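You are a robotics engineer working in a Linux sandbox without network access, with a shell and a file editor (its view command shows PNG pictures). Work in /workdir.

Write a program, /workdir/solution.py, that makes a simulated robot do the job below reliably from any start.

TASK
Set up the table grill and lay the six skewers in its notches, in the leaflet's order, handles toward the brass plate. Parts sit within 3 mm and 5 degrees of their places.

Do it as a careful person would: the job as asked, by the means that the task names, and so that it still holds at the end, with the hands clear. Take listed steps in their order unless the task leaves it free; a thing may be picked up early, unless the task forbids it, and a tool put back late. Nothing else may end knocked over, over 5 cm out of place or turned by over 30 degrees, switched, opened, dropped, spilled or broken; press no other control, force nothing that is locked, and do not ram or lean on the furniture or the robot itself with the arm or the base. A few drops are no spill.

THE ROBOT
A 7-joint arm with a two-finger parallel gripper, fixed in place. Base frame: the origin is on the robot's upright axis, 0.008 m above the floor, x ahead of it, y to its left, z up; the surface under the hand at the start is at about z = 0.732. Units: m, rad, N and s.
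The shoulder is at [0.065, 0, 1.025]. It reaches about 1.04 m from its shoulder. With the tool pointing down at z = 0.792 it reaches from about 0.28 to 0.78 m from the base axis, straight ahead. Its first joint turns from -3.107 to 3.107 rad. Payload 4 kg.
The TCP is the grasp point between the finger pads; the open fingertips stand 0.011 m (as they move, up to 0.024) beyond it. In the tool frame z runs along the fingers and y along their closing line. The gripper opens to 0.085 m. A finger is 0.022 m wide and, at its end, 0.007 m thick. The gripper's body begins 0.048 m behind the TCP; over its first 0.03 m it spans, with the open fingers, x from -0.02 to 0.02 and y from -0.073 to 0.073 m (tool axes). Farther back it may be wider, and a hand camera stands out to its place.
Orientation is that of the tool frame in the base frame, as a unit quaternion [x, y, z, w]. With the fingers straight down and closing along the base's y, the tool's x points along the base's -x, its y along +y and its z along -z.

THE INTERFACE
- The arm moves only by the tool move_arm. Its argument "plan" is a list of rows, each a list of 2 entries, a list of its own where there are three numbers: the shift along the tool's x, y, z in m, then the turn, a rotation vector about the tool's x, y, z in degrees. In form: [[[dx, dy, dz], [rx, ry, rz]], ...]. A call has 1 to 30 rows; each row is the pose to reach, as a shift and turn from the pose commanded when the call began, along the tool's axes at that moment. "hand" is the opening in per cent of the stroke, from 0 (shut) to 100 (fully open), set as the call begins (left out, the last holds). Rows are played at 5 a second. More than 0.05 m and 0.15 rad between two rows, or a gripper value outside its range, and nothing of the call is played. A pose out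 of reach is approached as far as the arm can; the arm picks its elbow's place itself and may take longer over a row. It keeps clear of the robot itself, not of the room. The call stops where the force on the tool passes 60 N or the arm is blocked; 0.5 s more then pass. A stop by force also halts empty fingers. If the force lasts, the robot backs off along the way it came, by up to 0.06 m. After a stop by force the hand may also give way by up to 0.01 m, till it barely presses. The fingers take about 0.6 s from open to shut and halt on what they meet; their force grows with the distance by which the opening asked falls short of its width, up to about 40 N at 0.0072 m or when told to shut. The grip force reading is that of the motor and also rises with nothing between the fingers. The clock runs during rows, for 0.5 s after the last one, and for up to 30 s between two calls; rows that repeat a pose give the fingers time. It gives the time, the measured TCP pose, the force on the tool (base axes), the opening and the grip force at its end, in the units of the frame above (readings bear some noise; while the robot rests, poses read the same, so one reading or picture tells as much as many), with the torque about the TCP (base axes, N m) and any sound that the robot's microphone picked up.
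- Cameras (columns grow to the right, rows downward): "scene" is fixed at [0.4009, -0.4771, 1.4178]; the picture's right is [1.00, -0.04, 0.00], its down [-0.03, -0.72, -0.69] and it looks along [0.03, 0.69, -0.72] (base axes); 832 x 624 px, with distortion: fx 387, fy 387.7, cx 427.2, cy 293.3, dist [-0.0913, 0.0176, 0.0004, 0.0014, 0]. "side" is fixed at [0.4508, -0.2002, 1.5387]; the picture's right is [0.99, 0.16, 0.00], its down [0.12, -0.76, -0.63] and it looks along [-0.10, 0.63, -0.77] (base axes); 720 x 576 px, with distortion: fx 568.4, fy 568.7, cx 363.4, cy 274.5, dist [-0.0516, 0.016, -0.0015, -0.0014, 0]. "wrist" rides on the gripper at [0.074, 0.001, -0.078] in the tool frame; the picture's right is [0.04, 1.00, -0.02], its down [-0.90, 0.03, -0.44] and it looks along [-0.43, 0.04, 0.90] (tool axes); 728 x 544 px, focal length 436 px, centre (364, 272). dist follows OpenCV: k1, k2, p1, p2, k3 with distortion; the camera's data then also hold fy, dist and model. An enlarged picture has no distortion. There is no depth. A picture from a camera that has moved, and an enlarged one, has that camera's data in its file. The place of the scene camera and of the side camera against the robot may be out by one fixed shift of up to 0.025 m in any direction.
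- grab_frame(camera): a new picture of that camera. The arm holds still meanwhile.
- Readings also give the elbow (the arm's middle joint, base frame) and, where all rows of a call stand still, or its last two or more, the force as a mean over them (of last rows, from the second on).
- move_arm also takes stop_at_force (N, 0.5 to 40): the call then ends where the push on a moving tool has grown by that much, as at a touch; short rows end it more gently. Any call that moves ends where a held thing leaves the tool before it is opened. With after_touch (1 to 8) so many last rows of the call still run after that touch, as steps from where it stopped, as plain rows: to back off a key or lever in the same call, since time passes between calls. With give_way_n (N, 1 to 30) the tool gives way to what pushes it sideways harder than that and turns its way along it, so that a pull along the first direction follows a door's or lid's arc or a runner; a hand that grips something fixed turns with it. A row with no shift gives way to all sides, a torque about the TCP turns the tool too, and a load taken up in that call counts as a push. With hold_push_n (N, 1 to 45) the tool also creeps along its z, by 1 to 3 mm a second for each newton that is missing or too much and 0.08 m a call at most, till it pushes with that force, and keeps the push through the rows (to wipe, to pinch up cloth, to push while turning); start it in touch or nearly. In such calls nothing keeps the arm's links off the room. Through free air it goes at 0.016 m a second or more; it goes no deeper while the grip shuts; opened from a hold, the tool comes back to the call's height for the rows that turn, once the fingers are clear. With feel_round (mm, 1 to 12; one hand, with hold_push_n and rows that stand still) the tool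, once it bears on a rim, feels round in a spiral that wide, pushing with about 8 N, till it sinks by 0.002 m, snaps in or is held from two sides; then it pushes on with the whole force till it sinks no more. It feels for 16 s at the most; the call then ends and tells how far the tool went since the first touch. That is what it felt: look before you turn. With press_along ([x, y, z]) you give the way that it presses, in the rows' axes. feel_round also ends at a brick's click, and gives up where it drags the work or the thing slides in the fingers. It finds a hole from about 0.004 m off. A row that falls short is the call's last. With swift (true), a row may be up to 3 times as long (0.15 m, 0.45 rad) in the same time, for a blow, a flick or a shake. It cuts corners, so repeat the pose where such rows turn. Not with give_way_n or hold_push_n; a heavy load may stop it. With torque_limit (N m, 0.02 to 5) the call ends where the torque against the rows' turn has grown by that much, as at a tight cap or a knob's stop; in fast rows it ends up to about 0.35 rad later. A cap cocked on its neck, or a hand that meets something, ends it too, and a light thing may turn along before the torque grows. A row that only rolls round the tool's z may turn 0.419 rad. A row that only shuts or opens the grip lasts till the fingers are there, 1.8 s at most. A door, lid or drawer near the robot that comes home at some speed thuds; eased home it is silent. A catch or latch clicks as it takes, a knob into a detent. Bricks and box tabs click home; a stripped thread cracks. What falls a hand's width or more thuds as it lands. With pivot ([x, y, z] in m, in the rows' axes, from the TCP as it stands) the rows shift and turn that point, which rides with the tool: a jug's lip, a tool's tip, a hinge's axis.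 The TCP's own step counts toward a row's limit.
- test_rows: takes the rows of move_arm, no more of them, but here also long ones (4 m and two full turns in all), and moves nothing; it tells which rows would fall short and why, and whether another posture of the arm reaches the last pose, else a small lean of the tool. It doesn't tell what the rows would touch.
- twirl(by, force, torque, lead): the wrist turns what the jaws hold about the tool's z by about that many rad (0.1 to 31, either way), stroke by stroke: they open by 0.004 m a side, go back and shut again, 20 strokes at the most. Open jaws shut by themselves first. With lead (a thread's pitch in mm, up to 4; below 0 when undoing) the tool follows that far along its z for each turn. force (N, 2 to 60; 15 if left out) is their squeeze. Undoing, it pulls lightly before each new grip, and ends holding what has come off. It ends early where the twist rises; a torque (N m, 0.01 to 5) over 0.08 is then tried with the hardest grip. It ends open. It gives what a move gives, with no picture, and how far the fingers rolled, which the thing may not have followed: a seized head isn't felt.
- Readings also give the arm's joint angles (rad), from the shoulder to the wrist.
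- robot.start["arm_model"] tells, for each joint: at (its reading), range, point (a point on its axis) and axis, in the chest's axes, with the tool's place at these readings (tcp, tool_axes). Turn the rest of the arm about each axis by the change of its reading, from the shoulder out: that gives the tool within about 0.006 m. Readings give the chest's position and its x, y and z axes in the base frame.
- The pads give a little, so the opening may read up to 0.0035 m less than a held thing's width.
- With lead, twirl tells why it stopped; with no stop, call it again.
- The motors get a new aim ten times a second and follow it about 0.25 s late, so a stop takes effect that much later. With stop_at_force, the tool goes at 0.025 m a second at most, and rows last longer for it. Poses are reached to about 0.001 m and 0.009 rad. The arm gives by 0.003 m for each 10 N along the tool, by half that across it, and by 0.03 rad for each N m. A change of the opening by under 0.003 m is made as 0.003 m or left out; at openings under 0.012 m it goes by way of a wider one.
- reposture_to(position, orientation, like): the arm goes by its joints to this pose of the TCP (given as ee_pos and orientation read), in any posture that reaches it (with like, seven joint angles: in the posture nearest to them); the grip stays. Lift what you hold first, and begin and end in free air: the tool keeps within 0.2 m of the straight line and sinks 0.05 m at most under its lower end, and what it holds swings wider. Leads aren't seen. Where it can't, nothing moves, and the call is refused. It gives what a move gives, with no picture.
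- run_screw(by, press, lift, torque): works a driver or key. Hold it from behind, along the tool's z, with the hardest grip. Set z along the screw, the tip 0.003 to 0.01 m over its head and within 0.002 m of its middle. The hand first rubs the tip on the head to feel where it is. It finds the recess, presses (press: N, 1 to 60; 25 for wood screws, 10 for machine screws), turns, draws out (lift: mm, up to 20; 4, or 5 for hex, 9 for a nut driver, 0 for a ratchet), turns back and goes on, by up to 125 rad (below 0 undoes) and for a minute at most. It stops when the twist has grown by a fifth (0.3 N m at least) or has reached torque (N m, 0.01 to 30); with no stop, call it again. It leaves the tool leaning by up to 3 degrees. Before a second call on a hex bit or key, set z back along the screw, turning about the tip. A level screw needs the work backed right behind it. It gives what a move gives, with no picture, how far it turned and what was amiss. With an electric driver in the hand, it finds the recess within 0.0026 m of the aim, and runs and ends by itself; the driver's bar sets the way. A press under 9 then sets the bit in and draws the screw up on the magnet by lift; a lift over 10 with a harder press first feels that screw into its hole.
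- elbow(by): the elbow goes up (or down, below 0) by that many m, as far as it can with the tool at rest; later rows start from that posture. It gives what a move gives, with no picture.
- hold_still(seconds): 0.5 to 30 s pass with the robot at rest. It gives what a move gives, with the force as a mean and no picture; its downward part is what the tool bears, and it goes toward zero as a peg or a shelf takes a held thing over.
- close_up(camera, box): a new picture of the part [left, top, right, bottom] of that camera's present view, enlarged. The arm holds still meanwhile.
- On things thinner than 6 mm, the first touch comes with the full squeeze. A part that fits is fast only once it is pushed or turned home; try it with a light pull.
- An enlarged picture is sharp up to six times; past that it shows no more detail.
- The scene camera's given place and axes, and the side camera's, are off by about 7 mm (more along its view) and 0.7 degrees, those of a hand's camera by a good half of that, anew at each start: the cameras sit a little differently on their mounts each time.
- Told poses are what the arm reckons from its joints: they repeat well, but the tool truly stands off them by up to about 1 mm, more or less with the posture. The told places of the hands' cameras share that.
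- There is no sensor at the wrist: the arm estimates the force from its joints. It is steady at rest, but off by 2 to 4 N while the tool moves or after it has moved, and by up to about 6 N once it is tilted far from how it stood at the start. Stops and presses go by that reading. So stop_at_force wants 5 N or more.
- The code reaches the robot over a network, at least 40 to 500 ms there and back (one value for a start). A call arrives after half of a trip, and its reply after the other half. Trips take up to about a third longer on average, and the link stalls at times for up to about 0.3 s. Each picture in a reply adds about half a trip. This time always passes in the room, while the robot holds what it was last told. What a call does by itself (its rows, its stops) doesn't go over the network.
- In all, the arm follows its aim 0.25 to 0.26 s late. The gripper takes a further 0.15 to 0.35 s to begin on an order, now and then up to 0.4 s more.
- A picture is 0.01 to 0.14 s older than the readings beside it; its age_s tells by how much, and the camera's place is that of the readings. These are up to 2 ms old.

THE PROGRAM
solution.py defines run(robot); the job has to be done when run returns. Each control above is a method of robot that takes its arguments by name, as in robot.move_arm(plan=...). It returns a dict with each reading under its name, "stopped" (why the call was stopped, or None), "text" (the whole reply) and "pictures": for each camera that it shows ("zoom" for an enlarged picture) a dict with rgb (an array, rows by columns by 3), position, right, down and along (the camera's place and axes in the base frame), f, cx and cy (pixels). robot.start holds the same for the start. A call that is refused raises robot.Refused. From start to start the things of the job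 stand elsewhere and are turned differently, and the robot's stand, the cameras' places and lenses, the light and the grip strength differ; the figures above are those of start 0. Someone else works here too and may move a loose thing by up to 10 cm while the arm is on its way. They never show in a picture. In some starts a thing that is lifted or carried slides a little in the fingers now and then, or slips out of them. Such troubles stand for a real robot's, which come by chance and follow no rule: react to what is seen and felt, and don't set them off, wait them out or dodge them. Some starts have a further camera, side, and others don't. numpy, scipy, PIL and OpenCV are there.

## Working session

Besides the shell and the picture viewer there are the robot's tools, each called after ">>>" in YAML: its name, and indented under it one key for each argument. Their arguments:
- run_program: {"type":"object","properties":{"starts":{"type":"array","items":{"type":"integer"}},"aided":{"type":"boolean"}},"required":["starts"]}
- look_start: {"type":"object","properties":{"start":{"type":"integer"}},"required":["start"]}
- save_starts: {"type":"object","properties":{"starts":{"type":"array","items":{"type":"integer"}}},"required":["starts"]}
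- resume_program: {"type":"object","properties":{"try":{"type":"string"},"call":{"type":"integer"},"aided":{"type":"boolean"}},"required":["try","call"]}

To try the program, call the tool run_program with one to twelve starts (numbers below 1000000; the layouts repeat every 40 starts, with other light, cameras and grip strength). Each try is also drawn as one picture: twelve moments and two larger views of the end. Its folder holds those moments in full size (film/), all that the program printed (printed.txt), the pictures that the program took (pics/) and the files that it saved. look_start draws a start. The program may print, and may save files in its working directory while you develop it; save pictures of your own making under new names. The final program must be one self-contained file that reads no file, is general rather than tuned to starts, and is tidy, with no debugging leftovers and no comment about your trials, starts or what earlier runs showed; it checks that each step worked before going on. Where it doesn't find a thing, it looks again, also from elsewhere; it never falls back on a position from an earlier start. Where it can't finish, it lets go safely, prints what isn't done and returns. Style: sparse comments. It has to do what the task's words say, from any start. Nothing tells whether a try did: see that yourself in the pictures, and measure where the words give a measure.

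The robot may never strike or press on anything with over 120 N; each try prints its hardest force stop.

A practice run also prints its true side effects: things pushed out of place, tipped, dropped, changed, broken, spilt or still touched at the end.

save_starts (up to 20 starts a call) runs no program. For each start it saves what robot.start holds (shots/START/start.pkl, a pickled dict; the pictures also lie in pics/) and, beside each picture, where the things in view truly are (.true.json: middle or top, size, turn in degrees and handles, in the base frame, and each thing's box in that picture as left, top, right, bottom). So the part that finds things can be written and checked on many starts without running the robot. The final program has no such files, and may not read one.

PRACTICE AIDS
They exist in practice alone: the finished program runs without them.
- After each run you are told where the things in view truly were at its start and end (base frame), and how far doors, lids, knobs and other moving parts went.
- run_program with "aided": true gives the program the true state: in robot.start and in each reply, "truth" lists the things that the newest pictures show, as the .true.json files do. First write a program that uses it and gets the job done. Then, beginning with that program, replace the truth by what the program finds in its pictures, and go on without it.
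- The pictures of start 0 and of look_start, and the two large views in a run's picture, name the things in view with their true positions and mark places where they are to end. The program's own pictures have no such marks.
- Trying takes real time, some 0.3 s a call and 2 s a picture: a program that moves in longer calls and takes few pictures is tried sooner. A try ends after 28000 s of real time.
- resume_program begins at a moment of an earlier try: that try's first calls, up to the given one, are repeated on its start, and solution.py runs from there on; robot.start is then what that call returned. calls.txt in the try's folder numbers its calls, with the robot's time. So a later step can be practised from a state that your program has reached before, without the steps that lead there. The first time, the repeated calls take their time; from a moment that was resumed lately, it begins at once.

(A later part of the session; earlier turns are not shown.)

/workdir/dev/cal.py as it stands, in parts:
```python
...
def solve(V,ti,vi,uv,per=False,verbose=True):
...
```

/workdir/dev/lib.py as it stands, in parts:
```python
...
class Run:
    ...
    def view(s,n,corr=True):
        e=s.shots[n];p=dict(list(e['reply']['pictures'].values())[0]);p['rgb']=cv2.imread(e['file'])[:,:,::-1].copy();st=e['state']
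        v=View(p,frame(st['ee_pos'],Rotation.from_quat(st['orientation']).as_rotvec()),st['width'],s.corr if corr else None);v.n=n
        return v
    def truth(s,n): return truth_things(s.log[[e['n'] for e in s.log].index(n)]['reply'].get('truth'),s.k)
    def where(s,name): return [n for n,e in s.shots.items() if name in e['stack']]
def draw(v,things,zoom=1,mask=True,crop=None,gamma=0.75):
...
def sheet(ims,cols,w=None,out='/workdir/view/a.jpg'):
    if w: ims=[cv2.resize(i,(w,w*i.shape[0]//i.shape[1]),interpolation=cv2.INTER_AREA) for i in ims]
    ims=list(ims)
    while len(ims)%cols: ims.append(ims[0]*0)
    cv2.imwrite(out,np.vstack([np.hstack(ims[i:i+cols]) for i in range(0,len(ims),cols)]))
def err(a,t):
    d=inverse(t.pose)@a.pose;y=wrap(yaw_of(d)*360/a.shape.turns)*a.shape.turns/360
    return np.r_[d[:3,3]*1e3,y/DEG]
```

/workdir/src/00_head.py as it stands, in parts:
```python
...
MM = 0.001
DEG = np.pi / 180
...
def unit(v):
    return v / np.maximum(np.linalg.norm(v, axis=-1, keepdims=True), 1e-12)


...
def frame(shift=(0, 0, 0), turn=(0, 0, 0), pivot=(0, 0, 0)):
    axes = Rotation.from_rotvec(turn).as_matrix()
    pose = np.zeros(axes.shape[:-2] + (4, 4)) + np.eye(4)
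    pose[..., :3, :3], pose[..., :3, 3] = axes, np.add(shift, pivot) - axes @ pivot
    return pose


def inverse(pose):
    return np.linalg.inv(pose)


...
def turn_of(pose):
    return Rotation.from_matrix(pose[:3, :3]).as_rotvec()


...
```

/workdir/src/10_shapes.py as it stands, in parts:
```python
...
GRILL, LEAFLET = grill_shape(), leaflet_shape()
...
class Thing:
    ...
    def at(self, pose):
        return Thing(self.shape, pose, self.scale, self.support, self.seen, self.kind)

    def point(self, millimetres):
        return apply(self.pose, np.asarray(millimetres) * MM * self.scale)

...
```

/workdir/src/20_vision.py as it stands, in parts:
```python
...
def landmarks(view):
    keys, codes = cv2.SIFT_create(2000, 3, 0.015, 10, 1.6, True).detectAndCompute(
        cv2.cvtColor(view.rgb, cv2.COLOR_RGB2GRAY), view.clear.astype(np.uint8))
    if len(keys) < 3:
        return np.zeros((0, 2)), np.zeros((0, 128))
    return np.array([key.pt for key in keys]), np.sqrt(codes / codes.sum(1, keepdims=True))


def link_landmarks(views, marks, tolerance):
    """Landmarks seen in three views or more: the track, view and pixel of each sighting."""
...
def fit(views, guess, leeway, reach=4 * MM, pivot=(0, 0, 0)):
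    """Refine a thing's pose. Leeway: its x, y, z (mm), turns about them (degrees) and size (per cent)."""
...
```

```bash
cd /workdir && cat src/65_transfer.py src/70_job.py; cat dev/wrap.py dev/lib.py dev/bench.py
```

```text
# ---------------------------------------------------------------- moving one part

PINCH = {"mince": 0.9, "chicken": 1.3, "pepper": 1.3}
IN_HAND = {"skewer": (0.5, 0.5, 1, 0, 1, 0.7, 0), "basket": (3, 1, 2, 0.3, 3, 1, 0), "rail": (3, 1, 3, 0.3, 3, 1, 0)}
SLID_SKEWER = (1, 0.5, 2, 0, 3, 0.7, 0)
STILL_THERE = {"skewer": 0.42, "basket": 0.45, "rail": 0.6}
NUDGES = ((0, 0), (0, 0), (1.2, 0), (-1.2, 0), (0, 1.2), (0, -1.2))


class Transfer:
    """Once taken, the held part has its pose in tool axes. The goal is in the grill's frame."""

    def __init__(self, scene, thing, grasp, goal=None, entry=0.0):
        self.scene, self.arm, self.thing, self.grasp = scene, scene.arm, thing, grasp
        self.goal, self.entry, self.held = goal, entry, None

    def still_there(self):
        seen = fit([self.arm.look()], self.thing, (1, 1, 0, 0, 0, 0.5, 0), 3 * MM)
        dbg('still there', chk(seen))
        if seen.support < STILL_THERE[seen.shape.name]:
            raise Trouble("it is no longer where it was seen")

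    def approach(self):
        arm, target = self.arm, self.thing.pose @ self.grasp.hold
        arm.grip(self.grasp.opening)
        self.scene.go(arm.within_reach(drawn_back(target, 0.04)))
        self.still_there()
        if arm.move(target, 4 * MM, stop_at_force=7) and apart(arm.pose, target)[0] > 2.5 * MM:
            raise Trouble("the fingers met something")
        self.still_there()

    def pinch(self):
        """Food bears a few newtons only, so the fingers close just far enough to touch it."""
        for less in np.arange(PINCH[self.thing.kind], 5, 0.5):
            self.arm.grip(self.grasp.width - less * MM)
            dbg('pinch', less, self.arm.opening, self.arm.squeeze)
            if self.arm.feels(self.grasp.width, 3):
                return
            self.arm.release(self.grasp.opening)
        raise Trouble("the fingers closed on nothing")

    def take(self):
        arm, thing, grasp = self.arm, self.thing, self.grasp
        self.approach()
        if thing.shape is SKEWER:
            self.pinch()
        else:
            arm.grip(0)
        off = (inverse(arm.pose) @ thing.pose @ grasp.hold)[:3, 3]
        dbg('width', arm.opening, arm.squeeze, (off * 1e3).round(1))
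        if abs(arm.opening - grasp.width) > 5 * MM:
            raise Trouble("the fingers did not close on it")
        arm.held_width, self.held = arm.opening, thing.at(frame(off * [1, 0, 1]) @ inverse(grasp.settled))

    def inspect(self):
        """See how the part sits in the fingers now; gives the view with the part blanked out."""
        view, pivot, name = self.arm.look(), self.grasp.pivot, self.held.shape.name
        guess = self.held.at(view.tool @ self.held.pose)
        seen = fit([view], guess, IN_HAND[name], 2.5 * MM, pivot)
        leeway, margin = (SLID_SKEWER, 0.1) if name == "skewer" else (IN_HAND[name], 0.02)
        slides = [frame(-UP * drop * MM, (0, pitch * DEG, 0), pivot)
                  for drop in range(-3, 16, 3) for pitch in either_way(6, 12, 18)]
        slid = best_seen(fit([view], guess.at(guess.pose @ slide), leeway, 2.5 * MM, pivot) for slide in slides)
        if slid.support > seen.support + margin:
            dbg('SLID', round(seen.support, 2), round(slid.support, 2))
            seen = slid
        dbg('in hand', (apply(inverse(guess.pose) @ seen.pose, pivot) * 1e3 - pivot * 1e3).round(1), (turn_of(inverse(guess.pose) @ seen.pose) / DEG).round(1), chk(seen), self.arm.squeeze)
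        if seen.support > 0.4:
            self.held = seen.at(inverse(view.tool) @ seen.pose)
        for box in seen.boxes():
            view.hide(box)
        return view

    def seated(self):
        """The tool's pose that seats the part as it is held now."""
        grasp = self.grasp._replace(settled=inverse(self.held.pose))
        tool = choose_tilt(self.arm, grasp, self.scene.grill.pose @ self.goal, self.entry, self.scene.obstacles())[1]
        if tool is None:
            raise Trouble("it cannot be set down as it is held")
        return tool

    def ends(self):
        return self.held.point([(x, 0, 0) for x in self.held.shape.solids[0, :, 0] / MM])

    def bring(self):
        """Carry the part over the grill, and check both there."""
        arm, scene = self.arm, self.scene
        arm.move(arm.within_reach(raised(arm.aim, 0.03)), 0.01)
        hover, load = raised(self.seated(), self.entry + 0.07), np.vstack(self.held.boxes())
        if self.grasp.grip is GRIPS[RAIL]:
            hover[:3, 3] += (scene.grill.place - hover[:3, 3] + 0.07 * hover[:3, 0]) * [1, 1, 0] + 0.02 * UP
        hanging = max(-(load @ tool[2, :3]).min() for tool in (arm.pose, hover))
        scene.go(arm.within_reach(hover), hanging, load)
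        grill = fit([self.inspect()], scene.grill, (1, 1, 0, 0, 0, 0.4, 0), 2 * MM)
        dbg('check grill', chk(grill))
        if grill.seen > 0.1 and grill.support < 0.4:
            raise Trouble("the grill is no longer where it was seen")
        if grill.seen > 0.35:
            scene.grill = grill

    def lower(self, nudge):
        """Lower the part into its place; tells whether it went all the way."""
        arm, entry = self.arm, self.entry
        arm.move(arm.within_reach(raised(self.seated(), entry + 0.03)), 0.025)
        arm.move(arm.within_reach(raised(self.seated(), entry + 0.008)), 0.012)
        self.inspect()
        target = frame(self.scene.grill.pose[:3, :2] @ nudge * MM) @ self.seated()
        above, due = arm.within_reach(raised(target, entry + 3 * MM)), apply(target, self.ends())
        arm.move(above, 0.006)
        arm.settle(above, self.ends(), 0.5 * MM)
        arm.move(raised(arm.aim, -entry - 3.5 * MM), 2.5 * MM, stop_at_force=8)
        dbg('down', ((apply(arm.pose, self.ends()) - due) @ self.scene.grill.pose[:3, :3] * 1e3).round(1).tolist(), 'slant %.0f' % (np.arccos(-target[2, 2]) / DEG))
        if self.grasp.grip is GRIPS[RAIL]:
            self.inspect()
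        dbg('gap %.1f' % ((apply(arm.pose, self.ends()) - due)[:, 2].max() * 1e3))
        if (apply(arm.pose, self.ends()) - due)[:, 2].max() < 5 * MM:
            return True
        arm.move(arm.within_reach(raised(arm.aim, entry + 0.008)), 0.006)
        return False

    def put_back(self):
        arm, target = self.arm, self.thing.pose @ inverse(self.held.pose)
        self.scene.go(arm.within_reach(raised(target, 0.06)), 0.08)
        arm.move(arm.within_reach(raised(target, 0.03)))
        arm.move(target, 3 * MM, stop_at_force=8)

    def let_go(self):
        self.arm.release(self.grasp.opening)
        self.arm.move(self.arm.within_reach(drawn_back(self.arm.aim, 0.035)), 0.012)

    def carry(self):
        """Whatever happens, the hand ends empty and the part's likely whereabouts are noted."""
        scene, thing = self.scene, self.thing
        try:
            self.take()
            scene.loose.remove(thing)
            self.bring()
            if not any(self.lower(nudge) for nudge in NUDGES):
                raise Trouble("it did not go into its place")
            scene.note([thing.at(scene.grill.pose @ self.goal)])
        except Trouble:
            if self.arm.held_width:
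                scene.note([thing])
                self.put_back()
            elif self.held:
                last = self.arm.pose @ self.held.pose
                below = scene.level(last[:3, 3], RESTING_HEIGHTS[thing.shape][0], yaw_of(last))
                scene.loose.append(Thing(thing.shape, below, thing.scale, kind=thing.kind))
            raise
        finally:
            self.let_go()

    def slide(self, distance):
        """Shift the part sideways where it lies; the fingers stand loosely round it and turn to take up their play."""
        shift = frame(heading(yaw_of(self.thing.pose) + np.pi / 2) * distance)
        turn = frame(turn=UP * np.sign(distance) * 12 * DEG, pivot=apply(self.thing.pose, self.grasp.pivot))
        try:
            self.approach()
            self.arm.grip(self.grasp.width + 2 * MM)
            self.arm.move(self.arm.within_reach(shift @ turn @ self.arm.aim), 3 * MM, stop_at_force=6)
            self.thing.pose = shift @ self.thing.pose
        finally:
            self.let_go()


# ---------------------------------------------------------------- the job

SEATED = {BASKET: (4, 4, 3, 2, 2, 2, 0), RAIL: (4, 4, 4, 0, 2, 2, 0), SKEWER: (4, 4, 0, 0, 0, 2, 0)}


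class Slot:
    """A place on the grill, in its mm, and the height from which a part has to enter it straight."""

    def __init__(self, name, shape, kind, place, yaw, entry):
        self.name, self.shape, self.kind = name, shape, kind
        self.place, self.yaw, self.entry, self.tries = np.array(place), yaw, entry, 0

    def due(self, grill):
        pose = grill.pose @ frame(self.place * MM * grill.scale, UP * self.yaw * DEG)
        return Thing(self.shape, pose, grill.scale, kind=self.kind)


class Job:
    MOST_TRIES = 10

    def __init__(self, robot):
        self.arm = Arm(robot)
        self.scene = Scene(self.arm)
        self.slots, self.far_side = [], 1

    def prepare(self):
        self.arm.unfold()
        order, grill = self.scene.survey(), self.scene.grill
        self.far_side = np.sign(grill.pose[:3, 1] @ heading(self.arm.polar(grill.place)[1]))
        self.slots = [Slot(f"basket {i + 1}", BASKET, "basket", (x, 0, FLOOR), 90, RIM - FLOOR)
                      for i, x in enumerate((-BAY_X, BAY_X))]
        self.slots += [Slot(f"rail {i + 1}", RAIL, "rail", (0, self.far_side * y, RIM), 0, PIN_TOP - RIM)
                       for i, y in enumerate((PIN_Y, -PIN_Y))]
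        self.slots += [Slot(f"skewer {i + 1} ({kind})", SKEWER, kind, (NOTCHES[i], 0, RIM + NOTCH_FLOOR + ROD_R), 90,
                            RAIL_TOP - NOTCH_FLOOR) for i, kind in enumerate(order)]

    def make_room(self, thing):
        """Slide a skewer by its handle away from what lies against its food; tells whether that can be done."""
        scene, obstacles = self.scene, self.scene.obstacles(but=thing)

        def room(shift):
            points = thing.point([(x, shift, 0) for x in range(-120, 80, 10)])
            return min(other.distance(points).min() for other in obstacles)

        shifts = [side * far for side in (1, -1) for far in (10, 15, 20, 25, 30)
                  if min(room(side * near) for near in range(5, far + 1, 5)) > room(0)]
        grasp = choose_grasp(scene, thing, HANDLE_GRIP)[0]
        if not shifts or not grasp or thing.place[2] > scene.table + 0.025:
            return False
        Transfer(scene, thing, grasp).slide(max(shifts, key=room) * MM)
        return True

    def stage(self, thing, slot):
        """The grip and place for a part's next move: a fallen rail is laid on the baskets' tabs and stood up there."""
        if thing.shape is not FALLEN_RAIL:
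            return GRIPS[thing.shape], slot
        lying = Slot("tabs", FALLEN_RAIL, "rail", (0, 0, FLOOR + TAB_TOP + 7), 90 + 90 * self.far_side, 5)
        shift, turn = apart(thing.pose, lying.due(self.scene.grill).pose)
        if shift > 10 * MM or turn > 10 * DEG:
            return GRIPS[FALLEN_RAIL], lying
        thing.shape, thing.pose = RAIL, thing.pose @ frame((0, -13 * MM * thing.scale, 0), (-np.pi / 2, 0, 0))
        return CORNER_GRIP, Slot("tabs", RAIL, "rail", (0, 0, FLOOR + TAB_TOP), 0, 5)

    def fill(self, slot):
        """Make one move toward filling a slot."""
        scene = self.scene
        for thing in scene.find(slot.kind, slot.due(scene.grill).place):
            dbg('==', slot.name, 'FALLEN' * (thing.shape is FALLEN_RAIL), chk(thing))
            grip, place = self.stage(thing, slot)
            due, entry = place.due(scene.grill).pose, place.entry * MM * scene.scale
            goals = [due @ frame(turn=UP * turn * DEG) for turn in range(0, 360, thing.shape.turns)]
            grasp, goal = choose_grasp(scene, thing, grip, goals, entry)
            cramped = not grasp or grasp.cost > CRAMPED and slot.tries < 4
            if thing.shape is SKEWER and cramped and self.make_room(thing):
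                return
            if grasp:
                Transfer(scene, thing, grasp, inverse(scene.grill.pose) @ goal, entry).carry()
                return
        slot.tries += self.MOST_TRIES // 2
        raise Trouble("no such part was found that the hand can take")

    def expect_rails(self):
        """Give the grill's shape the rails that have been set on it."""
        scene = self.scene
        scene.grill.shape = grill_shape([
            slot.place[1] for slot in self.slots if slot.shape is RAIL
            and (slot in scene.placed or any(coincide(thing, slot.due(scene.grill)) for thing in scene.loose))])

    def review(self, shape):
        """Look which of the slots for this shape hold their parts true."""
        scene = self.scene
        self.expect_rails()
        views = scene.look_at_grill()
        scene.placed = {slot: slot.due(scene.grill) for slot in scene.placed}
        for slot in (slot for slot in self.slots if slot.shape is shape and slot.tries):
            due = slot.due(scene.grill)
            part = fit_lengthwise(views, due, SEATED[shape])
            error, there = inverse(due.pose) @ part.pose, scene.is_there(views, part, 0.1)
            limit = 2.7 if slot in scene.placed or slot.tries > 2 else 2.0
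            dbg('review', slot.name, (error[:3, 3] * 1e3).round(1), (turn_of(error) / DEG).round(1), chk(part))
            if (there and np.hypot(*error[:2, 3]) < limit * MM and abs(error[2, 3]) < 4 * MM
                    and np.linalg.norm(turn_of(error)) < (1.5 if shape is RAIL else 3.5) * DEG):
                scene.placed[slot] = due
                scene.loose = [thing for thing in scene.loose if not coincide(thing, due)]
            elif scene.placed.pop(slot, None) or there:
                dbg('NOT IN PLACE', slot.name)
                scene.note([part if there else due])

    def open_slots(self):
        return [slot for slot in self.slots if slot not in self.scene.placed]

    def work(self):
        for shape in (BASKET, RAIL, SKEWER):
            while todo := [s for s in self.open_slots() if s.shape is shape and s.tries < self.MOST_TRIES]:
                slot = todo[0]
                slot.tries += 1
                try:
                    self.fill(slot)
                except Trouble as trouble:
                    print(f"{slot.name}: {trouble}.")
                    dbg('TROUBLE', trouble)
                self.review(shape)
            if any(slot.shape is shape for slot in self.open_slots()):
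                raise Trouble(f"not every {shape.name} could be placed")


def run(robot):
    job = Job(robot)
    try:
        job.prepare()
        job.work()
        print("The grill is set up and the six skewers lie in its notches.")
    except Trouble as trouble:
        undone = ", ".join(slot.name for slot in job.open_slots()) if job.slots else "the whole job"
        print(f"Stopped: {trouble}. Not done: {undone or 'the last check'}.")
    with contextlib.suppress(Trouble):
        job.arm.move(job.arm.within_reach(raised(job.arm.aim, 0.06)))


# ---- dev wrapper
import pickle as _pickle, time as _time, sys as _sys
_run = run
def truth_things(T,k=None):
    out=[]
    for t in T or []:
        n=t['name']
        sh=GRILL if n=='table grill' else BASKET if 'basket' in n else RAIL if 'rail' in n else SKEWER if 'skewer' in n else None
        if sh is None: continue
        if sh is SKEWER: P=frame(t['centre'],UP*(t['yaw']+90+180*(t['tilt']>90))*DEG)@frame((0.0255*k,0,0))
        else: P=frame([*t['centre'][:2],t['foot_top_z'][0]],UP*(t['yaw']+90*(sh is BASKET))*DEG)
        out.append(Thing(sh,P,k,kind=n.split()[0] if sh is SKEWER else None));out[-1].tilt=t['tilt'];out[-1].raw=t
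    return out
def chk(a):
    s = '%s s%.2f v%.2f' % (a.kind, a.support, a.seen)
    T = [t for t in truth_things(_L.truth, _L.k or 1) if t.shape.name == a.shape.name] 
    T += [t for t in _L.old if t.shape.name == a.shape.name and all(np.linalg.norm(u.place - a.place) > 0.03 for u in T)]
    if not T: return s + ' @%s' % np.r_[a.place * 1e3, yaw_of(a.pose) / DEG].round(1)
    t = min(T, key=lambda t: np.linalg.norm(t.place - a.place))
    d = inverse(t.pose) @ a.pose; y = wrap(yaw_of(d) * 360 / a.shape.turns) * a.shape.turns / 360
    return s + ' err%s%s%s' % (np.r_[d[:3, 3] * 1e3, y / DEG].round(1), ' tilt%d' % t.tilt if t.tilt else '', '' if t.kind == a.kind else ' WRONG KIND')
class _Log:
    def __init__(s, robot):
        s._r = robot; s.start = robot.start; s.Refused = robot.Refused; s.log = []; s.n = 0; s.truth = s.k = None; s.old = []; s.lines = []
        s._add('start', {}, robot.start)
    def _add(s, name, kw, r):
        f = _sys._getframe(2); st = []
        while f and f.f_code.co_name != 'run': st.append(f.f_code.co_name); f = f.f_back
        e = {k: v for k, v in r.items() if k != 'pictures'}
        e['pictures'] = {k: {a: b for a, b in v.items() if a != 'rgb'} for k, v in r.get('pictures', {}).items()}
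        s.log.append(dict(name=name, kw=kw, reply=e, stack=[x for x in st[::-1] if x[0] != '<'], n=s.n, t=_time.time()))
        if r.get('truth'):
            s.truth = r['truth']
            for t in s.truth:
                if t['name'] == 'table grill' and not s.k: s.k = t['size'][0] / 0.3
            if s.n < 35 and s.k and e['pictures']: s.old += truth_things(s.truth, s.k)
        if r.get('stopped'): s.lines.append('[%d] STOP %s %s' % (s.n, r['stopped'][:70], s.log[-1]['stack'][-4:]))
        for l in r.get('text', '').split('\n'):
            if 'sound' in l or 'heard' in l: s.lines.append('[%d] SOUND %s' % (s.n, l[:200]))
    def __getattr__(s, name):
        def call(**kw):
            s.n += 1
            try: r = getattr(s._r, name)(**kw)
            except s.Refused as e: s.n -= 1; dbg('REFUSED', name, e); raise
            s._add(name, kw, r); return r
        return call
def dbg(*a, sep=' '): _L.lines.append(('[%d] ' % _L.n + sep.join(map(str, a))).replace('np.float64', ''))
def run(robot):
    global _L
    _L = _Log(robot); t = _time.time(); c = _time.process_time()
    np.set_printoptions(suppress=True, linewidth=200)
    _cal = calibrate
    def _save(views):
        r = _cal(views); np.save('corr.npy', r[0]); return r
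    globals()['calibrate'] = _save
    try: _run(_L)
    finally:
        _pickle.dump(_L.log, open('log.pkl', 'wb'))
        open('dbg.txt', 'w').write('\n'.join(_L.lines) + '\n')
        print('real %.0f s, cpu %.0f s, %d calls' % (_time.time() - t, _time.process_time() - c, _L.n))
import sys,pickle,time,json,glob,os
for f in sorted(glob.glob('/workdir/src/*.py')): exec(compile(open(f).read(),f,'exec'))
np.set_printoptions(suppress=True,linewidth=200)
def dbg(*a): print(*a)
def truth_things(T,k=None):
    out=[]
    for t in T or []:
        n=t['name']
        sh=GRILL if n=='table grill' else BASKET if 'basket' in n else RAIL if 'rail' in n else SKEWER if 'skewer' in n else None
        if sh is None: continue
        if sh is SKEWER: P=frame(t['centre'],UP*(t['yaw']+90+180*(t['tilt']>90))*DEG)@frame((0.0255*k,0,0))
        else: P=frame([*t['centre'][:2],t['foot_top_z'][0]],UP*(t['yaw']+90*(sh is BASKET))*DEG)
        out.append(Thing(sh,P,k,kind=n.split()[0] if sh is SKEWER else None));out[-1].tilt=t['tilt'];out[-1].raw=t
    return out
class Run:
    def __init__(s,d):
        if not os.path.isdir(str(d)): d=glob.glob('/workdir/runs/%03d_*'%int(d))[0]
        s.d=d;s.log=pickle.load(open(d+'/log.pkl','rb'))
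        files=sorted(f for f in glob.glob(d+'/pics/*.png') if not os.path.basename(f).startswith('000'))
        s.shots={};st=None;s.k=s.z=None
        for e in s.log:
            if 'ee_pos' in e['reply']: st=e['reply']
            for t in e['reply'].get('truth') or []:
                if t['name']=='table grill' and s.k is None: s.k=t['size'][0]/0.3;s.z=t['foot_top_z'][0]
            if e['name'] in('grab_frame','close_up'):
                s.shots[e['n']]=dict(e,state=st,file=files[len(s.shots)] if len(s.shots)<len(files) else None)
        s.corr=None
        if os.path.exists(d+'/corr.npy'): s.corr=np.load(d+'/corr.npy')
    def view(s,n,corr=True):
        e=s.shots[n];p=dict(list(e['reply']['pictures'].values())[0]);p['rgb']=cv2.imread(e['file'])[:,:,::-1].copy();st=e['state']
        v=View(p,frame(st['ee_pos'],Rotation.from_quat(st['orientation']).as_rotvec()),st['width'],s.corr if corr else None);v.n=n
        return v
    def truth(s,n): return truth_things(s.log[[e['n'] for e in s.log].index(n)]['reply'].get('truth'),s.k)
    def where(s,name): return [n for n,e in s.shots.items() if name in e['stack']]
def draw(v,things,zoom=1,mask=True,crop=None,gamma=0.75):
    im=(255*(v.rgb[:,:,::-1]/255)**gamma).astype(np.uint8)
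    if mask: cv2.drawContours(im,cv2.findContours(v.clear.astype(np.uint8),cv2.RETR_LIST,cv2.CHAIN_APPROX_SIMPLE)[0],-1,(255,128,0),1)
    im=cv2.resize(im,None,fx=zoom,fy=zoom,interpolation=cv2.INTER_CUBIC)
    for j,t in enumerate(things):
        P=apply(t.pose,t.shape.points*t.scale);T=t.shape.tangents@t.pose[:3,:3].T
        P=P+unit(np.cross(T,P-v.pose[:3,3]))*(t.shape.radius*t.scale)[:,None]
        for u in (v.project(P)+0.5)*zoom-0.5:
            if np.abs(u).max()<1e4: cv2.circle(im,tuple(np.round(u*16).astype(int)),16,[(0,255,0),(0,0,255),(255,0,255),(0,255,255)][j%4],-1,cv2.LINE_AA,4)
    if crop is not None:
        u=(v.project(crop[0])*zoom).astype(int);w,h=crop[1:]
        x=np.clip(u[0]-w//2,0,im.shape[1]-w);y=np.clip(u[1]-h//2,0,im.shape[0]-h);im=im[y:y+h,x:x+w].copy()
    cv2.putText(im,str(getattr(v,'n','')),(5,22),0,0.7,(0,255,255),2)
    return im
def sheet(ims,cols,w=None,out='/workdir/view/a.jpg'):
    if w: ims=[cv2.resize(i,(w,w*i.shape[0]//i.shape[1]),interpolation=cv2.INTER_AREA) for i in ims]
    ims=list(ims)
    while len(ims)%cols: ims.append(ims[0]*0)
    cv2.imwrite(out,np.vstack([np.hstack(ims[i:i+cols]) for i in range(0,len(ims),cols)]))
def err(a,t):
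    d=inverse(t.pose)@a.pose;y=wrap(yaw_of(d)*360/a.shape.turns)*a.shape.turns/360
    return np.r_[d[:3,3]*1e3,y/DEG]
exec(open('dev/lib.py').read())
def dbg(*a,**k): pass
def chk(a): return ''
from multiprocessing import Pool
cv2.setNumThreads(1)
def runs(pre=('013','014','019','02','03','04')):
    return [d for p in pre for d in sorted(glob.glob('runs/%s*'%p)) if '014_start58' not in d and os.path.exists(d+'/corr.npy') and os.path.exists(d+'/log.pkl')]
def pairs(r):
    ns=r.where('look_twice');out=[];i=0
    while i+1<len(ns):
        if r.shots[ns[i]]['stack']==r.shots[ns[i+1]]['stack'] and ns[i+1]-ns[i]<5: out.append((ns[i],ns[i+1],'review' if 'look_at_grill' in r.shots[ns[i]]['stack'] else 'examine'));i+=2
        else: i+=1
    return out
def both(r,a,b):
    T=r.truth(b);return T+[t for t in r.truth(a) if all(np.linalg.norm(t.place-u.place)>0.005 for u in T)]
def pct(x,q=(0,2,10,50,90,100)): return np.percentile(x,q).round(2) if len(x) else None
def pmap(f,xs):
    with Pool(min(len(xs),os.cpu_count())) as p: return p.map(f,xs,1)
```

```bash
cd /workdir && ls runs | tail -30 && cat > /tmp/c1.py <<'E'
exec(open('dev/bench.py').read())
for d in ['021_start60','020_start60','021_start64','021_start66']:
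    r=Run('runs/'+d)
    ns=r.where('measure'); print(d,ns, (r.corr*1e3).round(1), r.k, r.z)
    p=list(r.shots[ns[0]]['reply']['pictures'].values())[0]
    print({k:v for k,v in p.items()})
    for n in ns[:10]:
        v=r.view(n,False); m=inverse(v.tool)@v.told
        p=list(r.shots[n]['reply']['pictures'].values())[0]
        print(n,(m[:3,3]*1e3).round(2),(turn_of(m)/DEG).round(2),p.get('age_s'),np.round(r.shots[n]['state']['joint angles'],2))
E
python3 /tmp/c1.py
```

```text
018_start58
018_start72
019_start42
019_start43
019_start45
019_start49
019_start51
019_start54
019_start58
019_start72
020_start47
020_start50
020_start52
020_start53
020_start56
020_start59
020_start60
020_start61
020_start63
020_start72
021_start60
021_start64
021_start65
021_start66
021_start67
021_start68
021_start69
021_start70
021_start71
021_start73
021_start60 [10, 13, 16, 19, 22, 25, 28, 31, 34, 37] [ -2.   -3.6  -0.8  -3.6   5.7 -13.6  -0.8] 0.9266666666666667 0.748
{'position': array([0.2273, 0.5277, 1.2547]), 'right': array([ 0.9311, -0.3609,  0.0521]), 'down': array([-0.3617, -0.9323,  0.0062]), 'along': array([ 0.0464, -0.0247, -0.9986]), 'f': 375.0, 'cx': 364.0, 'cy': 272.0, 'age_s': 0.131}
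10 [ 79.44  -1.44 -81.77] [-23.72 -17.98  90.98] 0.131 [ 0.91  0.19 -0.44  1.44  0.12  1.07 -0.09]
13 [ 79.47  -1.72 -81.73] [-23.73 -17.87  90.9 ] 0.129 [ 0.56  0.17 -0.22  1.45  0.05  1.07 -0.04]
16 [ 79.92  -1.37 -81.78] [-23.79 -17.92  90.93] 0.104 [ 0.22  0.16  0.01  1.46 -0.01  1.07  0.02]
19 [ 79.8   -1.62 -81.54] [-23.79 -17.88  90.98] 0.108 [ 0.78  0.77  0.18  0.91 -0.13  1.47 -1.63]
22 [ 79.42  -1.37 -81.77] [-23.77 -17.96  90.92] 0.102 [ 0.59  0.61 -0.24  1.42  0.18  0.93 -0.12]
25 [ 79.94  -1.2  -81.7 ] [-23.54 -18.01  90.95] 0.106 [ 0.54  0.85 -0.63  0.87  0.45  1.52  1.47]
28 [ 79.75  -1.04 -81.8 ] [-23.52 -17.97  91.04] 0.104 [ 0.48  0.66 -0.87  1.24  0.56  1.21  2.  ]
31 [ 79.72  -1.24 -81.93] [-23.57 -17.87  90.97] 0.111 [ 0.26  0.83 -0.88  0.85  0.67  1.46  2.6 ]
34 [ 79.34  -0.89 -81.66] [-23.51 -17.8   90.98] 0.113 [ 0.16  0.57 -0.99  1.59  0.69  0.91  2.38]
37 [ 79.51  -1.04 -81.64] [-23.54 -17.93  91.03] 0.104 [ 0.07  0.6  -0.98  1.7   0.58  1.06  2.41]
020_start60 [7, 9, 11, 13, 15, 17, 19, 21, 23, 25] [ -2.3  -4.   -0.4  -3.6   6.3 -13.8  -0.2] 0.9266666666666667 0.748
{'position': array([0.2272, 0.5283, 1.2544]), 'right': array([ 0.9307, -0.3623,  0.0501]), 'down': array([-0.3633, -0.9317,  0.0087]), 'along': array([ 0.0435, -0.0263, -0.9987]), 'f': 375.0, 'cx': 364.0, 'cy': 272.0, 'age_s': 0.111}
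7 [ 79.71  -1.32 -81.54] [-23.7  -17.92  90.94] 0.111 [ 0.9   0.19 -0.46  1.44  0.13  1.08 -0.1 ]
9 [ 79.5   -1.4  -81.84] [-23.68 -18.    90.92] 0.118 [ 0.6   0.17 -0.16  1.45  0.03  1.07 -0.02]
11 [ 79.87  -1.4  -81.73] [-23.82 -17.97  90.93] 0.116 [ 0.26  0.16  0.07  1.46 -0.02  1.07  0.02]
13 [ 79.42  -1.   -82.13] [-23.63 -17.87  90.97] 0.128 [ 0.78  0.77  0.18  0.91 -0.12  1.47 -1.63]
15 [ 79.41  -1.54 -81.98] [-23.7  -17.98  90.86] 0.108 [ 0.59  0.61 -0.24  1.41  0.18  0.94 -0.13]
17 [ 79.7   -1.36 -82.1 ] [-23.67 -17.89  90.98] 0.111 [ 0.54  0.85 -0.63  0.88  0.46  1.52  1.47]
19 [ 79.24  -0.96 -81.65] [-23.52 -17.79  91.05] 0.118 [ 0.48  0.66 -0.88  1.24  0.56  1.21  2.  ]
21 [ 79.64  -1.29 -82.36] [-23.51 -17.89  90.94] 0.124 [ 0.26  0.83 -0.86  0.85  0.64  1.45  2.61]
23 [ 79.87  -1.14 -82.1 ] [-23.59 -17.91  90.98] 0.109 [ 0.16  0.57 -1.    1.6   0.7   0.9   2.37]
25 [ 79.53  -1.34 -81.94] [-23.47 -17.9   90.96] 0.118 [ 0.08  0.6  -0.99  1.7   0.59  1.06  2.4 ]
021_start64 [7, 10, 13, 16, 19, 22, 25, 28, 31, 34] [-4.3 -1.  -3.1  3.2 -4.3  2.9 -2.1] 0.9466666666666667 0.736
{'position': array([0.2446, 0.4855, 1.2549]), 'right': array([ 0.9063, -0.4222,  0.018 ]), 'down': array([-0.4218, -0.9064, -0.0229]), 'along': array([ 0.0261,  0.0132, -0.9996]), 'f': 426.4, 'cx': 364.0, 'cy': 272.0, 'age_s': 0.084}
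7 [ 81.41  -1.72 -84.12] [-21.33 -18.04  92.25] 0.084 [ 1.19  0.08 -0.01  1.56 -0.    1.04  0.01]
10 [ 81.02  -1.57 -84.67] [-21.35 -18.07  92.25] 0.083 [ 0.86  0.08  0.21  1.57 -0.03  1.04  0.04]
13 [ 81.17  -1.56 -84.44] [-21.32 -17.97  92.18] 0.092 [ 0.54  0.08  0.43  1.57 -0.06  1.05  0.06]
16 [ 81.14  -1.65 -84.46] [-21.41 -17.88  92.23] 0.1 [ 0.9   0.7   0.52  1.11 -0.33  1.4  -1.49]
19 [ 81.47  -1.44 -84.39] [-21.3  -18.04  92.24] 0.097 [ 0.73  0.52  0.08  1.56 -0.06  0.86  0.05]
22 [ 81.33  -1.91 -84.55] [-21.34 -17.87  92.22] 0.091 [ 0.56  0.71 -0.32  1.06  0.21  1.39  1.58]
25 [ 81.34  -1.73 -84.59] [-21.3  -17.94  92.23] 0.1 [ 0.55  0.5  -0.56  1.37  0.29  1.09  2.17]
28 [ 81.17  -1.52 -84.13] [-21.37 -17.94  92.22] 0.089 [ 0.24  0.67 -0.55  1.03  0.37  1.31  2.7 ]
31 [ 81.23  -1.61 -84.36] [-21.33 -17.92  92.3 ] 0.098 [ 0.26  0.39 -0.65  1.71  0.36  0.76  2.62]
34 [ 81.29  -1.44 -84.66] [-21.27 -18.01  92.33] 0.083 [ 0.37  0.46 -0.66  1.75  0.34  0.96  2.53]
021_start66 [10, 13, 16, 19, 22, 25, 28, 31, 34, 37] [-3.1  1.6  8.9  3.1 -7.2 -3.3 -1.1] 0.9566666666666667 0.741
{'position': array([0.2857, 0.4397, 1.2542]), 'right': array([ 0.919 , -0.3938,  0.0205]), 'down': array([-0.3912, -0.917 , -0.0787]), 'along': array([ 0.0498,  0.0643, -0.9967]), 'f': 412.2, 'cx': 364.0, 'cy': 272.0, 'age_s': 0.023}
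10 [ 80.46   5.38 -82.67] [-16.56 -16.73  84.44] 0.023 [ 0.67  0.04 -0.46  1.61  0.04  1.04 -0.05]
13 [ 80.31   5.16 -82.83] [-16.62 -16.61  84.37] 0.03 [ 0.38  0.03 -0.21  1.62  0.01  1.04 -0.02]
16 [ 80.57   5.51 -82.68] [-16.51 -16.69  84.39] 0.05 [ 0.11  0.02  0.05  1.62  0.    1.05 -0.01]
19 [ 80.46   5.46 -82.77] [-16.38 -16.58  84.48] 0.047 [ 0.6   0.63  0.13  1.17 -0.08  1.34 -1.66]
22 [ 80.6    5.41 -82.7 ] [-16.51 -16.64  84.39] 0.027 [ 0.39  0.48 -0.28  1.64  0.19  0.83 -0.17]
25 [ 80.53   4.99 -82.15] [-16.4  -16.77  84.38] 0.049 [ 0.26  0.71 -0.7   1.2   0.44  1.39  1.41]
28 [ 80.54   5.48 -82.76] [-16.27 -16.83  84.31] 0.022 [ 0.18  0.56 -1.01  1.46  0.56  1.13  1.96]
31 [ 80.46   5.36 -82.52] [-16.35 -16.76  84.45] 0.05 [-0.09  0.71 -0.98  1.15  0.65  1.35  2.52]
34 [ 80.56   5.43 -82.57] [-16.35 -16.77  84.41] 0.049 [-0.19  0.49 -1.14  1.78  0.68  0.85  2.35]
37 [ 80.5    5.45 -82.5 ] [-16.32 -16.78  84.49] 0.035 [-0.09  0.56 -1.13  1.85  0.61  1.03  2.35]
```

```bash
cd /workdir && cat > /tmp/c2.py <<'E'
exec(open('dev/bench.py').read())
import sys
def tri(views,track,which,pixels,x,per=None):
    told=np.array([v.told for v in views])
    s=(pixels-views[0].centre-x[7:9]*1e3)/(views[0].told_f*(1+x[6]))*[1,1+x[10]]
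    s=s*(1+x[9]*(s**2).sum(1,keepdims=True))
    cams=told@frame(x[:3],x[3:6])
    if per is not None: cams=cams@frame(per[:,:3],per[:,3:])
    cams=cams[which];axes,eye=cams[:,:3,:3],cams[:,:3,3]
    ray=unit(np.einsum('nij,nj->ni',axes,np.c_[s,np.ones(len(s))]));w=np.ones(len(ray))
    for _ in range(2):
        flat=(np.eye(3)-ray[:,:,None]*ray[:,None,:])*w[:,None,None]
        L,R=np.zeros((track.max()+1,3,3)),np.zeros((track.max()+1,3,1))
        np.add.at(L,track,flat);np.add.at(R,track,flat@eye[...,None])
        P=np.linalg.solve(L+1e-9*np.eye(3),R)[...,0];w=1/((P[track]-eye)**2).sum(1)
    loc=np.einsum('nij,ni->nj',axes,P[track]-eye)
    return P,(loc[:,:2]/loc[:,2:]-s)*views[0].told_f
for d in sys.argv[1:]:
    r=Run('runs/'+d);ns=r.where('measure')[:10]
    views=[r.view(n,False) for n in ns];marks=[landmarks(v) for v in views]
    print(d,[len(m[0]) for m in marks])
    track,which,pixels=link_landmarks(views,marks,0.08);_,track=np.unique(track,return_inverse=True)
    print('tracks',track.max()+1,np.bincount(which))
    for name,idx in (('7',list(range(7))),('+pp',list(range(9))),('+k1',[0,1,2,3,4,5,6,9]),('+fy',[0,1,2,3,4,5,6,10]),('all',list(range(11)))):
        y=np.zeros(len(idx))
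        def X(y): x=np.zeros(11);x[idx]=y;return x
        for sp in (4,1,0.5): y=least_squares(lambda y:tri(views,track,which,pixels,X(y))[1].ravel(),y,loss='cauchy',f_scale=sp,x_scale=MM,max_nfev=20).x
        P,e=tri(views,track,which,pixels,X(y));n=np.linalg.norm(e,axis=1)
        print(name,(X(y)*1e3).round(1),'med',np.median(n).round(2),[np.median(n[which==i]).round(2) for i in range(10)], 'table',(np.median(P[np.abs(P[:,2]-r.z)<0.012,2])-r.z).round(4))
        if name=='7': y7=X(y)
    def F(y): 
        x=np.r_[y[:7],np.zeros(4)];per=y[7:].reshape(-1,6)
        return np.r_[tri(views,track,which,pixels,x,per)[1].ravel(),(per/[.001,.001,.001,.002,.002,.002]).ravel()*0.3]
    y=least_squares(F,np.r_[y7[:7],np.zeros(60)],loss='soft_l1',f_scale=0.3,x_scale=MM,max_nfev=20).x
    P,e=tri(views,track,which,pixels,np.r_[y[:7],np.zeros(4)],y[7:].reshape(-1,6));n=np.linalg.norm(e,axis=1)
    print('per',(y[:7]*1e3).round(1),np.median(n).round(2),'table',(np.median(P[np.abs(P[:,2]-r.z)<0.012,2])-r.z).round(4));print((y[7:].reshape(-1,6)*1e3).round(1))
E
python3 /tmp/c2.py 021_start60 021_start64 2>&1 | sed 's/np.float64//g'
```

```text
021_start60 [1485, 1559, 1541, 1220, 801, 1302, 1458, 1580, 1547, 1275]
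tracks 504 [191 264 127 164  81 186 235 263 237 153]
7 [ -1.9  -3.5  -1.7  -3.3   5.7 -13.6   1.7   0.    0.    0.    0. ] med 3.77 [(4.11), (3.98), (7.97), (13.89), (15.67), (7.32), (1.62), (1.16), (2.06), (5.28)] table 0.001
+pp [ -1.7  -3.8  -1.6  -3.1   5.9 -13.6   1.6   0.3  -0.3   0.    0. ] med 3.77 [(4.19), (3.99), (7.93), (13.85), (15.58), (7.32), (1.62), (1.15), (2.07), (5.26)] table 0.001
+k1 [ -1.9  -3.5  -1.7  -3.3   5.7 -13.6   1.7   0.    0.   -0.1   0. ] med 3.77 [(4.11), (3.98), (7.97), (13.89), (15.67), (7.32), (1.62), (1.16), (2.06), (5.28)] table 0.001
+fy [ -1.9  -3.5  -1.7  -3.4   5.7 -13.6   1.7   0.    0.    0.   -0. ] med 3.77 [(4.11), (3.98), (7.97), (13.89), (15.67), (7.32), (1.62), (1.16), (2.06), (5.28)] table 0.001
all [ -1.7  -3.8  -1.5  -3.    5.9 -13.6   1.4   0.3  -0.4  -0.3  -0.2] med 3.77 [(4.18), (3.99), (7.95), (13.85), (15.57), (7.33), (1.62), (1.14), (2.07), (5.28)] table 0.0012
per [ -21.8 -119.8  -89.5 -120.7   19.7   -6.  1829.5] 3.81 table 0.0028
[[  11.3  -12.1   19.9  -40.1  218.9   34. ]
 [  23.2  -13.   -52.6   -5.6  -30.   -15.3]
 [  -4.2    0.3   -0.1  -64.5 -224.8   -2.6]
 [ -42.2  -18.7   20.5  -61.1   42.5   -1.4]
 [ -15.4   40.3   19.2   60.1   54.8   -2.5]
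 [  11.6  -11.2   25.5  -70.2   10.1   48.9]
 [ -31.9   16.   -37.7   -3.   -84.3  -43.1]
 [  -6.1  -20.2  -22.    86.    62.3   51. ]
 [   0.8   26.6  -71.5   83.6  -64.   -30.7]
 [  11.    43.4   -6.4  -49.7   12.5   10. ]]
021_start64 [1349, 1718, 1478, 1466, 720, 1309, 1402, 1451, 1329, 963]
tracks 511 [147 291 121 170  66 161 260 246 278 143]
7 [-4.3 -0.9 -3.5  3.4 -4.3  2.8 -0.7  0.   0.   0.   0. ] med 0.89 [(1.72), (0.66), (3.94), (3.85), (23.99), (2.62), (0.5), (0.53), (0.38), (5.26)] table 0.0027
+pp [-4.4 -0.8 -3.5  3.  -4.5  2.9 -0.8 -0.3  0.4  0.   0. ] med 0.88 [(1.68), (0.66), (3.96), (3.85), (24.0), (2.66), (0.51), (0.49), (0.37), (5.24)] table 0.0027
+k1 [-4.3 -0.9 -3.5  3.5 -4.3  2.8 -0.7  0.   0.  -0.   0. ] med 0.89 [(1.71), (0.66), (3.94), (3.85), (23.99), (2.62), (0.5), (0.52), (0.38), (5.26)] table 0.0027
+fy [-4.3 -1.  -3.4  3.3 -4.3  2.8 -0.9  0.   0.   0.  -0.4] med 0.86 [(1.75), (0.67), (3.93), (3.83), (24.03), (2.59), (0.5), (0.52), (0.38), (5.2)] table 0.0026
all [-4.4 -0.9 -3.4  2.7 -4.5  2.8 -0.9 -0.2  0.5 -0.1 -0.5] med 0.87 [(1.72), (0.64), (3.96), (3.83), (24.02), (2.61), (0.53), (0.5), (0.36), (5.16)] table 0.0026
per [ -5.   -7.  -16.9  -6.3  -3.4   2.3 120.7] 2.52 table 0.0015
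[[ 10.  -11.7  -1.9 -22.4  18.4   2.6]
 [  2.5  17.9  -0.9  42.4  -4.9  -5.2]
 [ -8.    2.5 -15.3 -11.2  -8.1   8. ]
 [ -9.9 -10.6   5.9 -27.9  19.1 -11.1]
 [ -1.3  -1.9   5.9  -5.7   2.2   1.4]
 [  1.6  -3.    5.7  -7.5   4.   -4.9]
 [-16.1  15.1  -3.4  34.6  17.3  -6.6]
 [ -0.8  -5.9  -0.9  12.6  14.8   3.2]
 [ -7.9 -11.   -4.5 -15.1  13.8   3.6]
 [ 30.9   4.8  -2.4  -7.4 -77.    7.8]]
```

```bash
cd /workdir && grep -n "calib\|grill" runs/021_start60/dbg.txt | head -8; cat > /tmp/c3.py <<'E'
exec(open('dev/bench.py').read())
r=Run('runs/021_start60');ns=r.where('measure')[:10]
views=[r.view(n) for n in ns]
g=[t for t in r.truth(ns[4]) if t.shape is GRILL][0];print(g.raw)
f=fit(views[3:],g,(5,5,5,0,0,2,2),2*MM);print(f.support,f.scale,g.scale,err(f,g))
f2=fit(views[3:],g,(5,5,5,2,2,2,2),2*MM);print(f2.support,f2.scale,g.scale,err(f2,g),turn_of(inverse(g.pose)@f2.pose)/DEG)
for v in views:
    a=fit([v],g,(5,5,0,0,0,2,0),3*MM);print(v.n,round(a.support,2),round(a.seen,2),err(a,g).round(1))
sheet([draw(v,[g],2,crop=(g.point((0,0,70)),900,620)) for v in views[3:7]],2)
E
python3 /tmp/c3.py
```

```text
1:[4] grill [((0.64), (0.67), (1.0)), ((0.31), (0.38), (1.0)), ((0.25), (0.33), (0.71))]
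2:[7] grill [((0.64), (0.9), (1.0)), ((0.41), (0.55), (1.0)), ((0.32), (0.46), (1.0))]
3:[37] calib 197 [ -2.   -3.6  -0.8  -3.6   5.7 -13.6  -0.8] [(0.71), (0.75), (0.75), (0.47)] grill s0.69 v1.00 err[ 0.4  2.  -4.5  0.2]
24:[56] check grill grill s0.77 v0.52 err[ 1.2  2.4 -4.5  0.4]
28:[71] grill grill s0.82 v1.00 err[-1.4  1.2 -4.5 -0.1]
35:[90] grill grill s0.83 v1.00 err[-1.4  1.1 -4.5 -0.1]
48:[108] check grill grill s0.81 v0.65 err[-0.2  0.7 -4.5  0. ]
52:[123] grill grill s0.82 v1.00 err[-1.8  1.2 -4.5 -0.1]
{'name': 'table grill', 'centre': [0.5, 0.403, 0.789], 'size': [0.278, 0.118, 0.08], 'yaw': 132.0, 'tilt': 0, 'foot_top_z': [0.748, 0.829]}
0.42322914037896675 0.9247267756891691 0.9266666666666667 [ 0.46349653  1.4577647  -1.66192151  0.20971995]
0.4788706019420676 0.923748386991026 0.9266666666666667 [ 0.55450809 -0.49123055 -1.51562644  0.23031578] [-2.00247081 -0.00061299  0.23035196]
10 0.7 1.0 [ 1.5  2.7 -0.   0.2]
13 0.7 1.0 [-0.7  2.  -0.   0. ]
16 0.56 0.74 [-0.9 -2.2 -0.  -0. ]
19 0.53 1.0 [ 1.3  1.  -0.   0.3]
22 0.5 0.93 [ 1.5  1.1 -0.   0. ]
25 0.49 1.0 [-0.1  1.1  0.   0.3]
28 0.55 0.94 [ 0.   3.2 -0.  -0.6]
31 0.41 0.49 [ 1.  -0.3 -0.   0.1]
34 0.47 1.0 [-2.3  3.1 -0.  -0. ]
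37 0.43 0.81 [-2.9  0.5  0.  -0.5]
```

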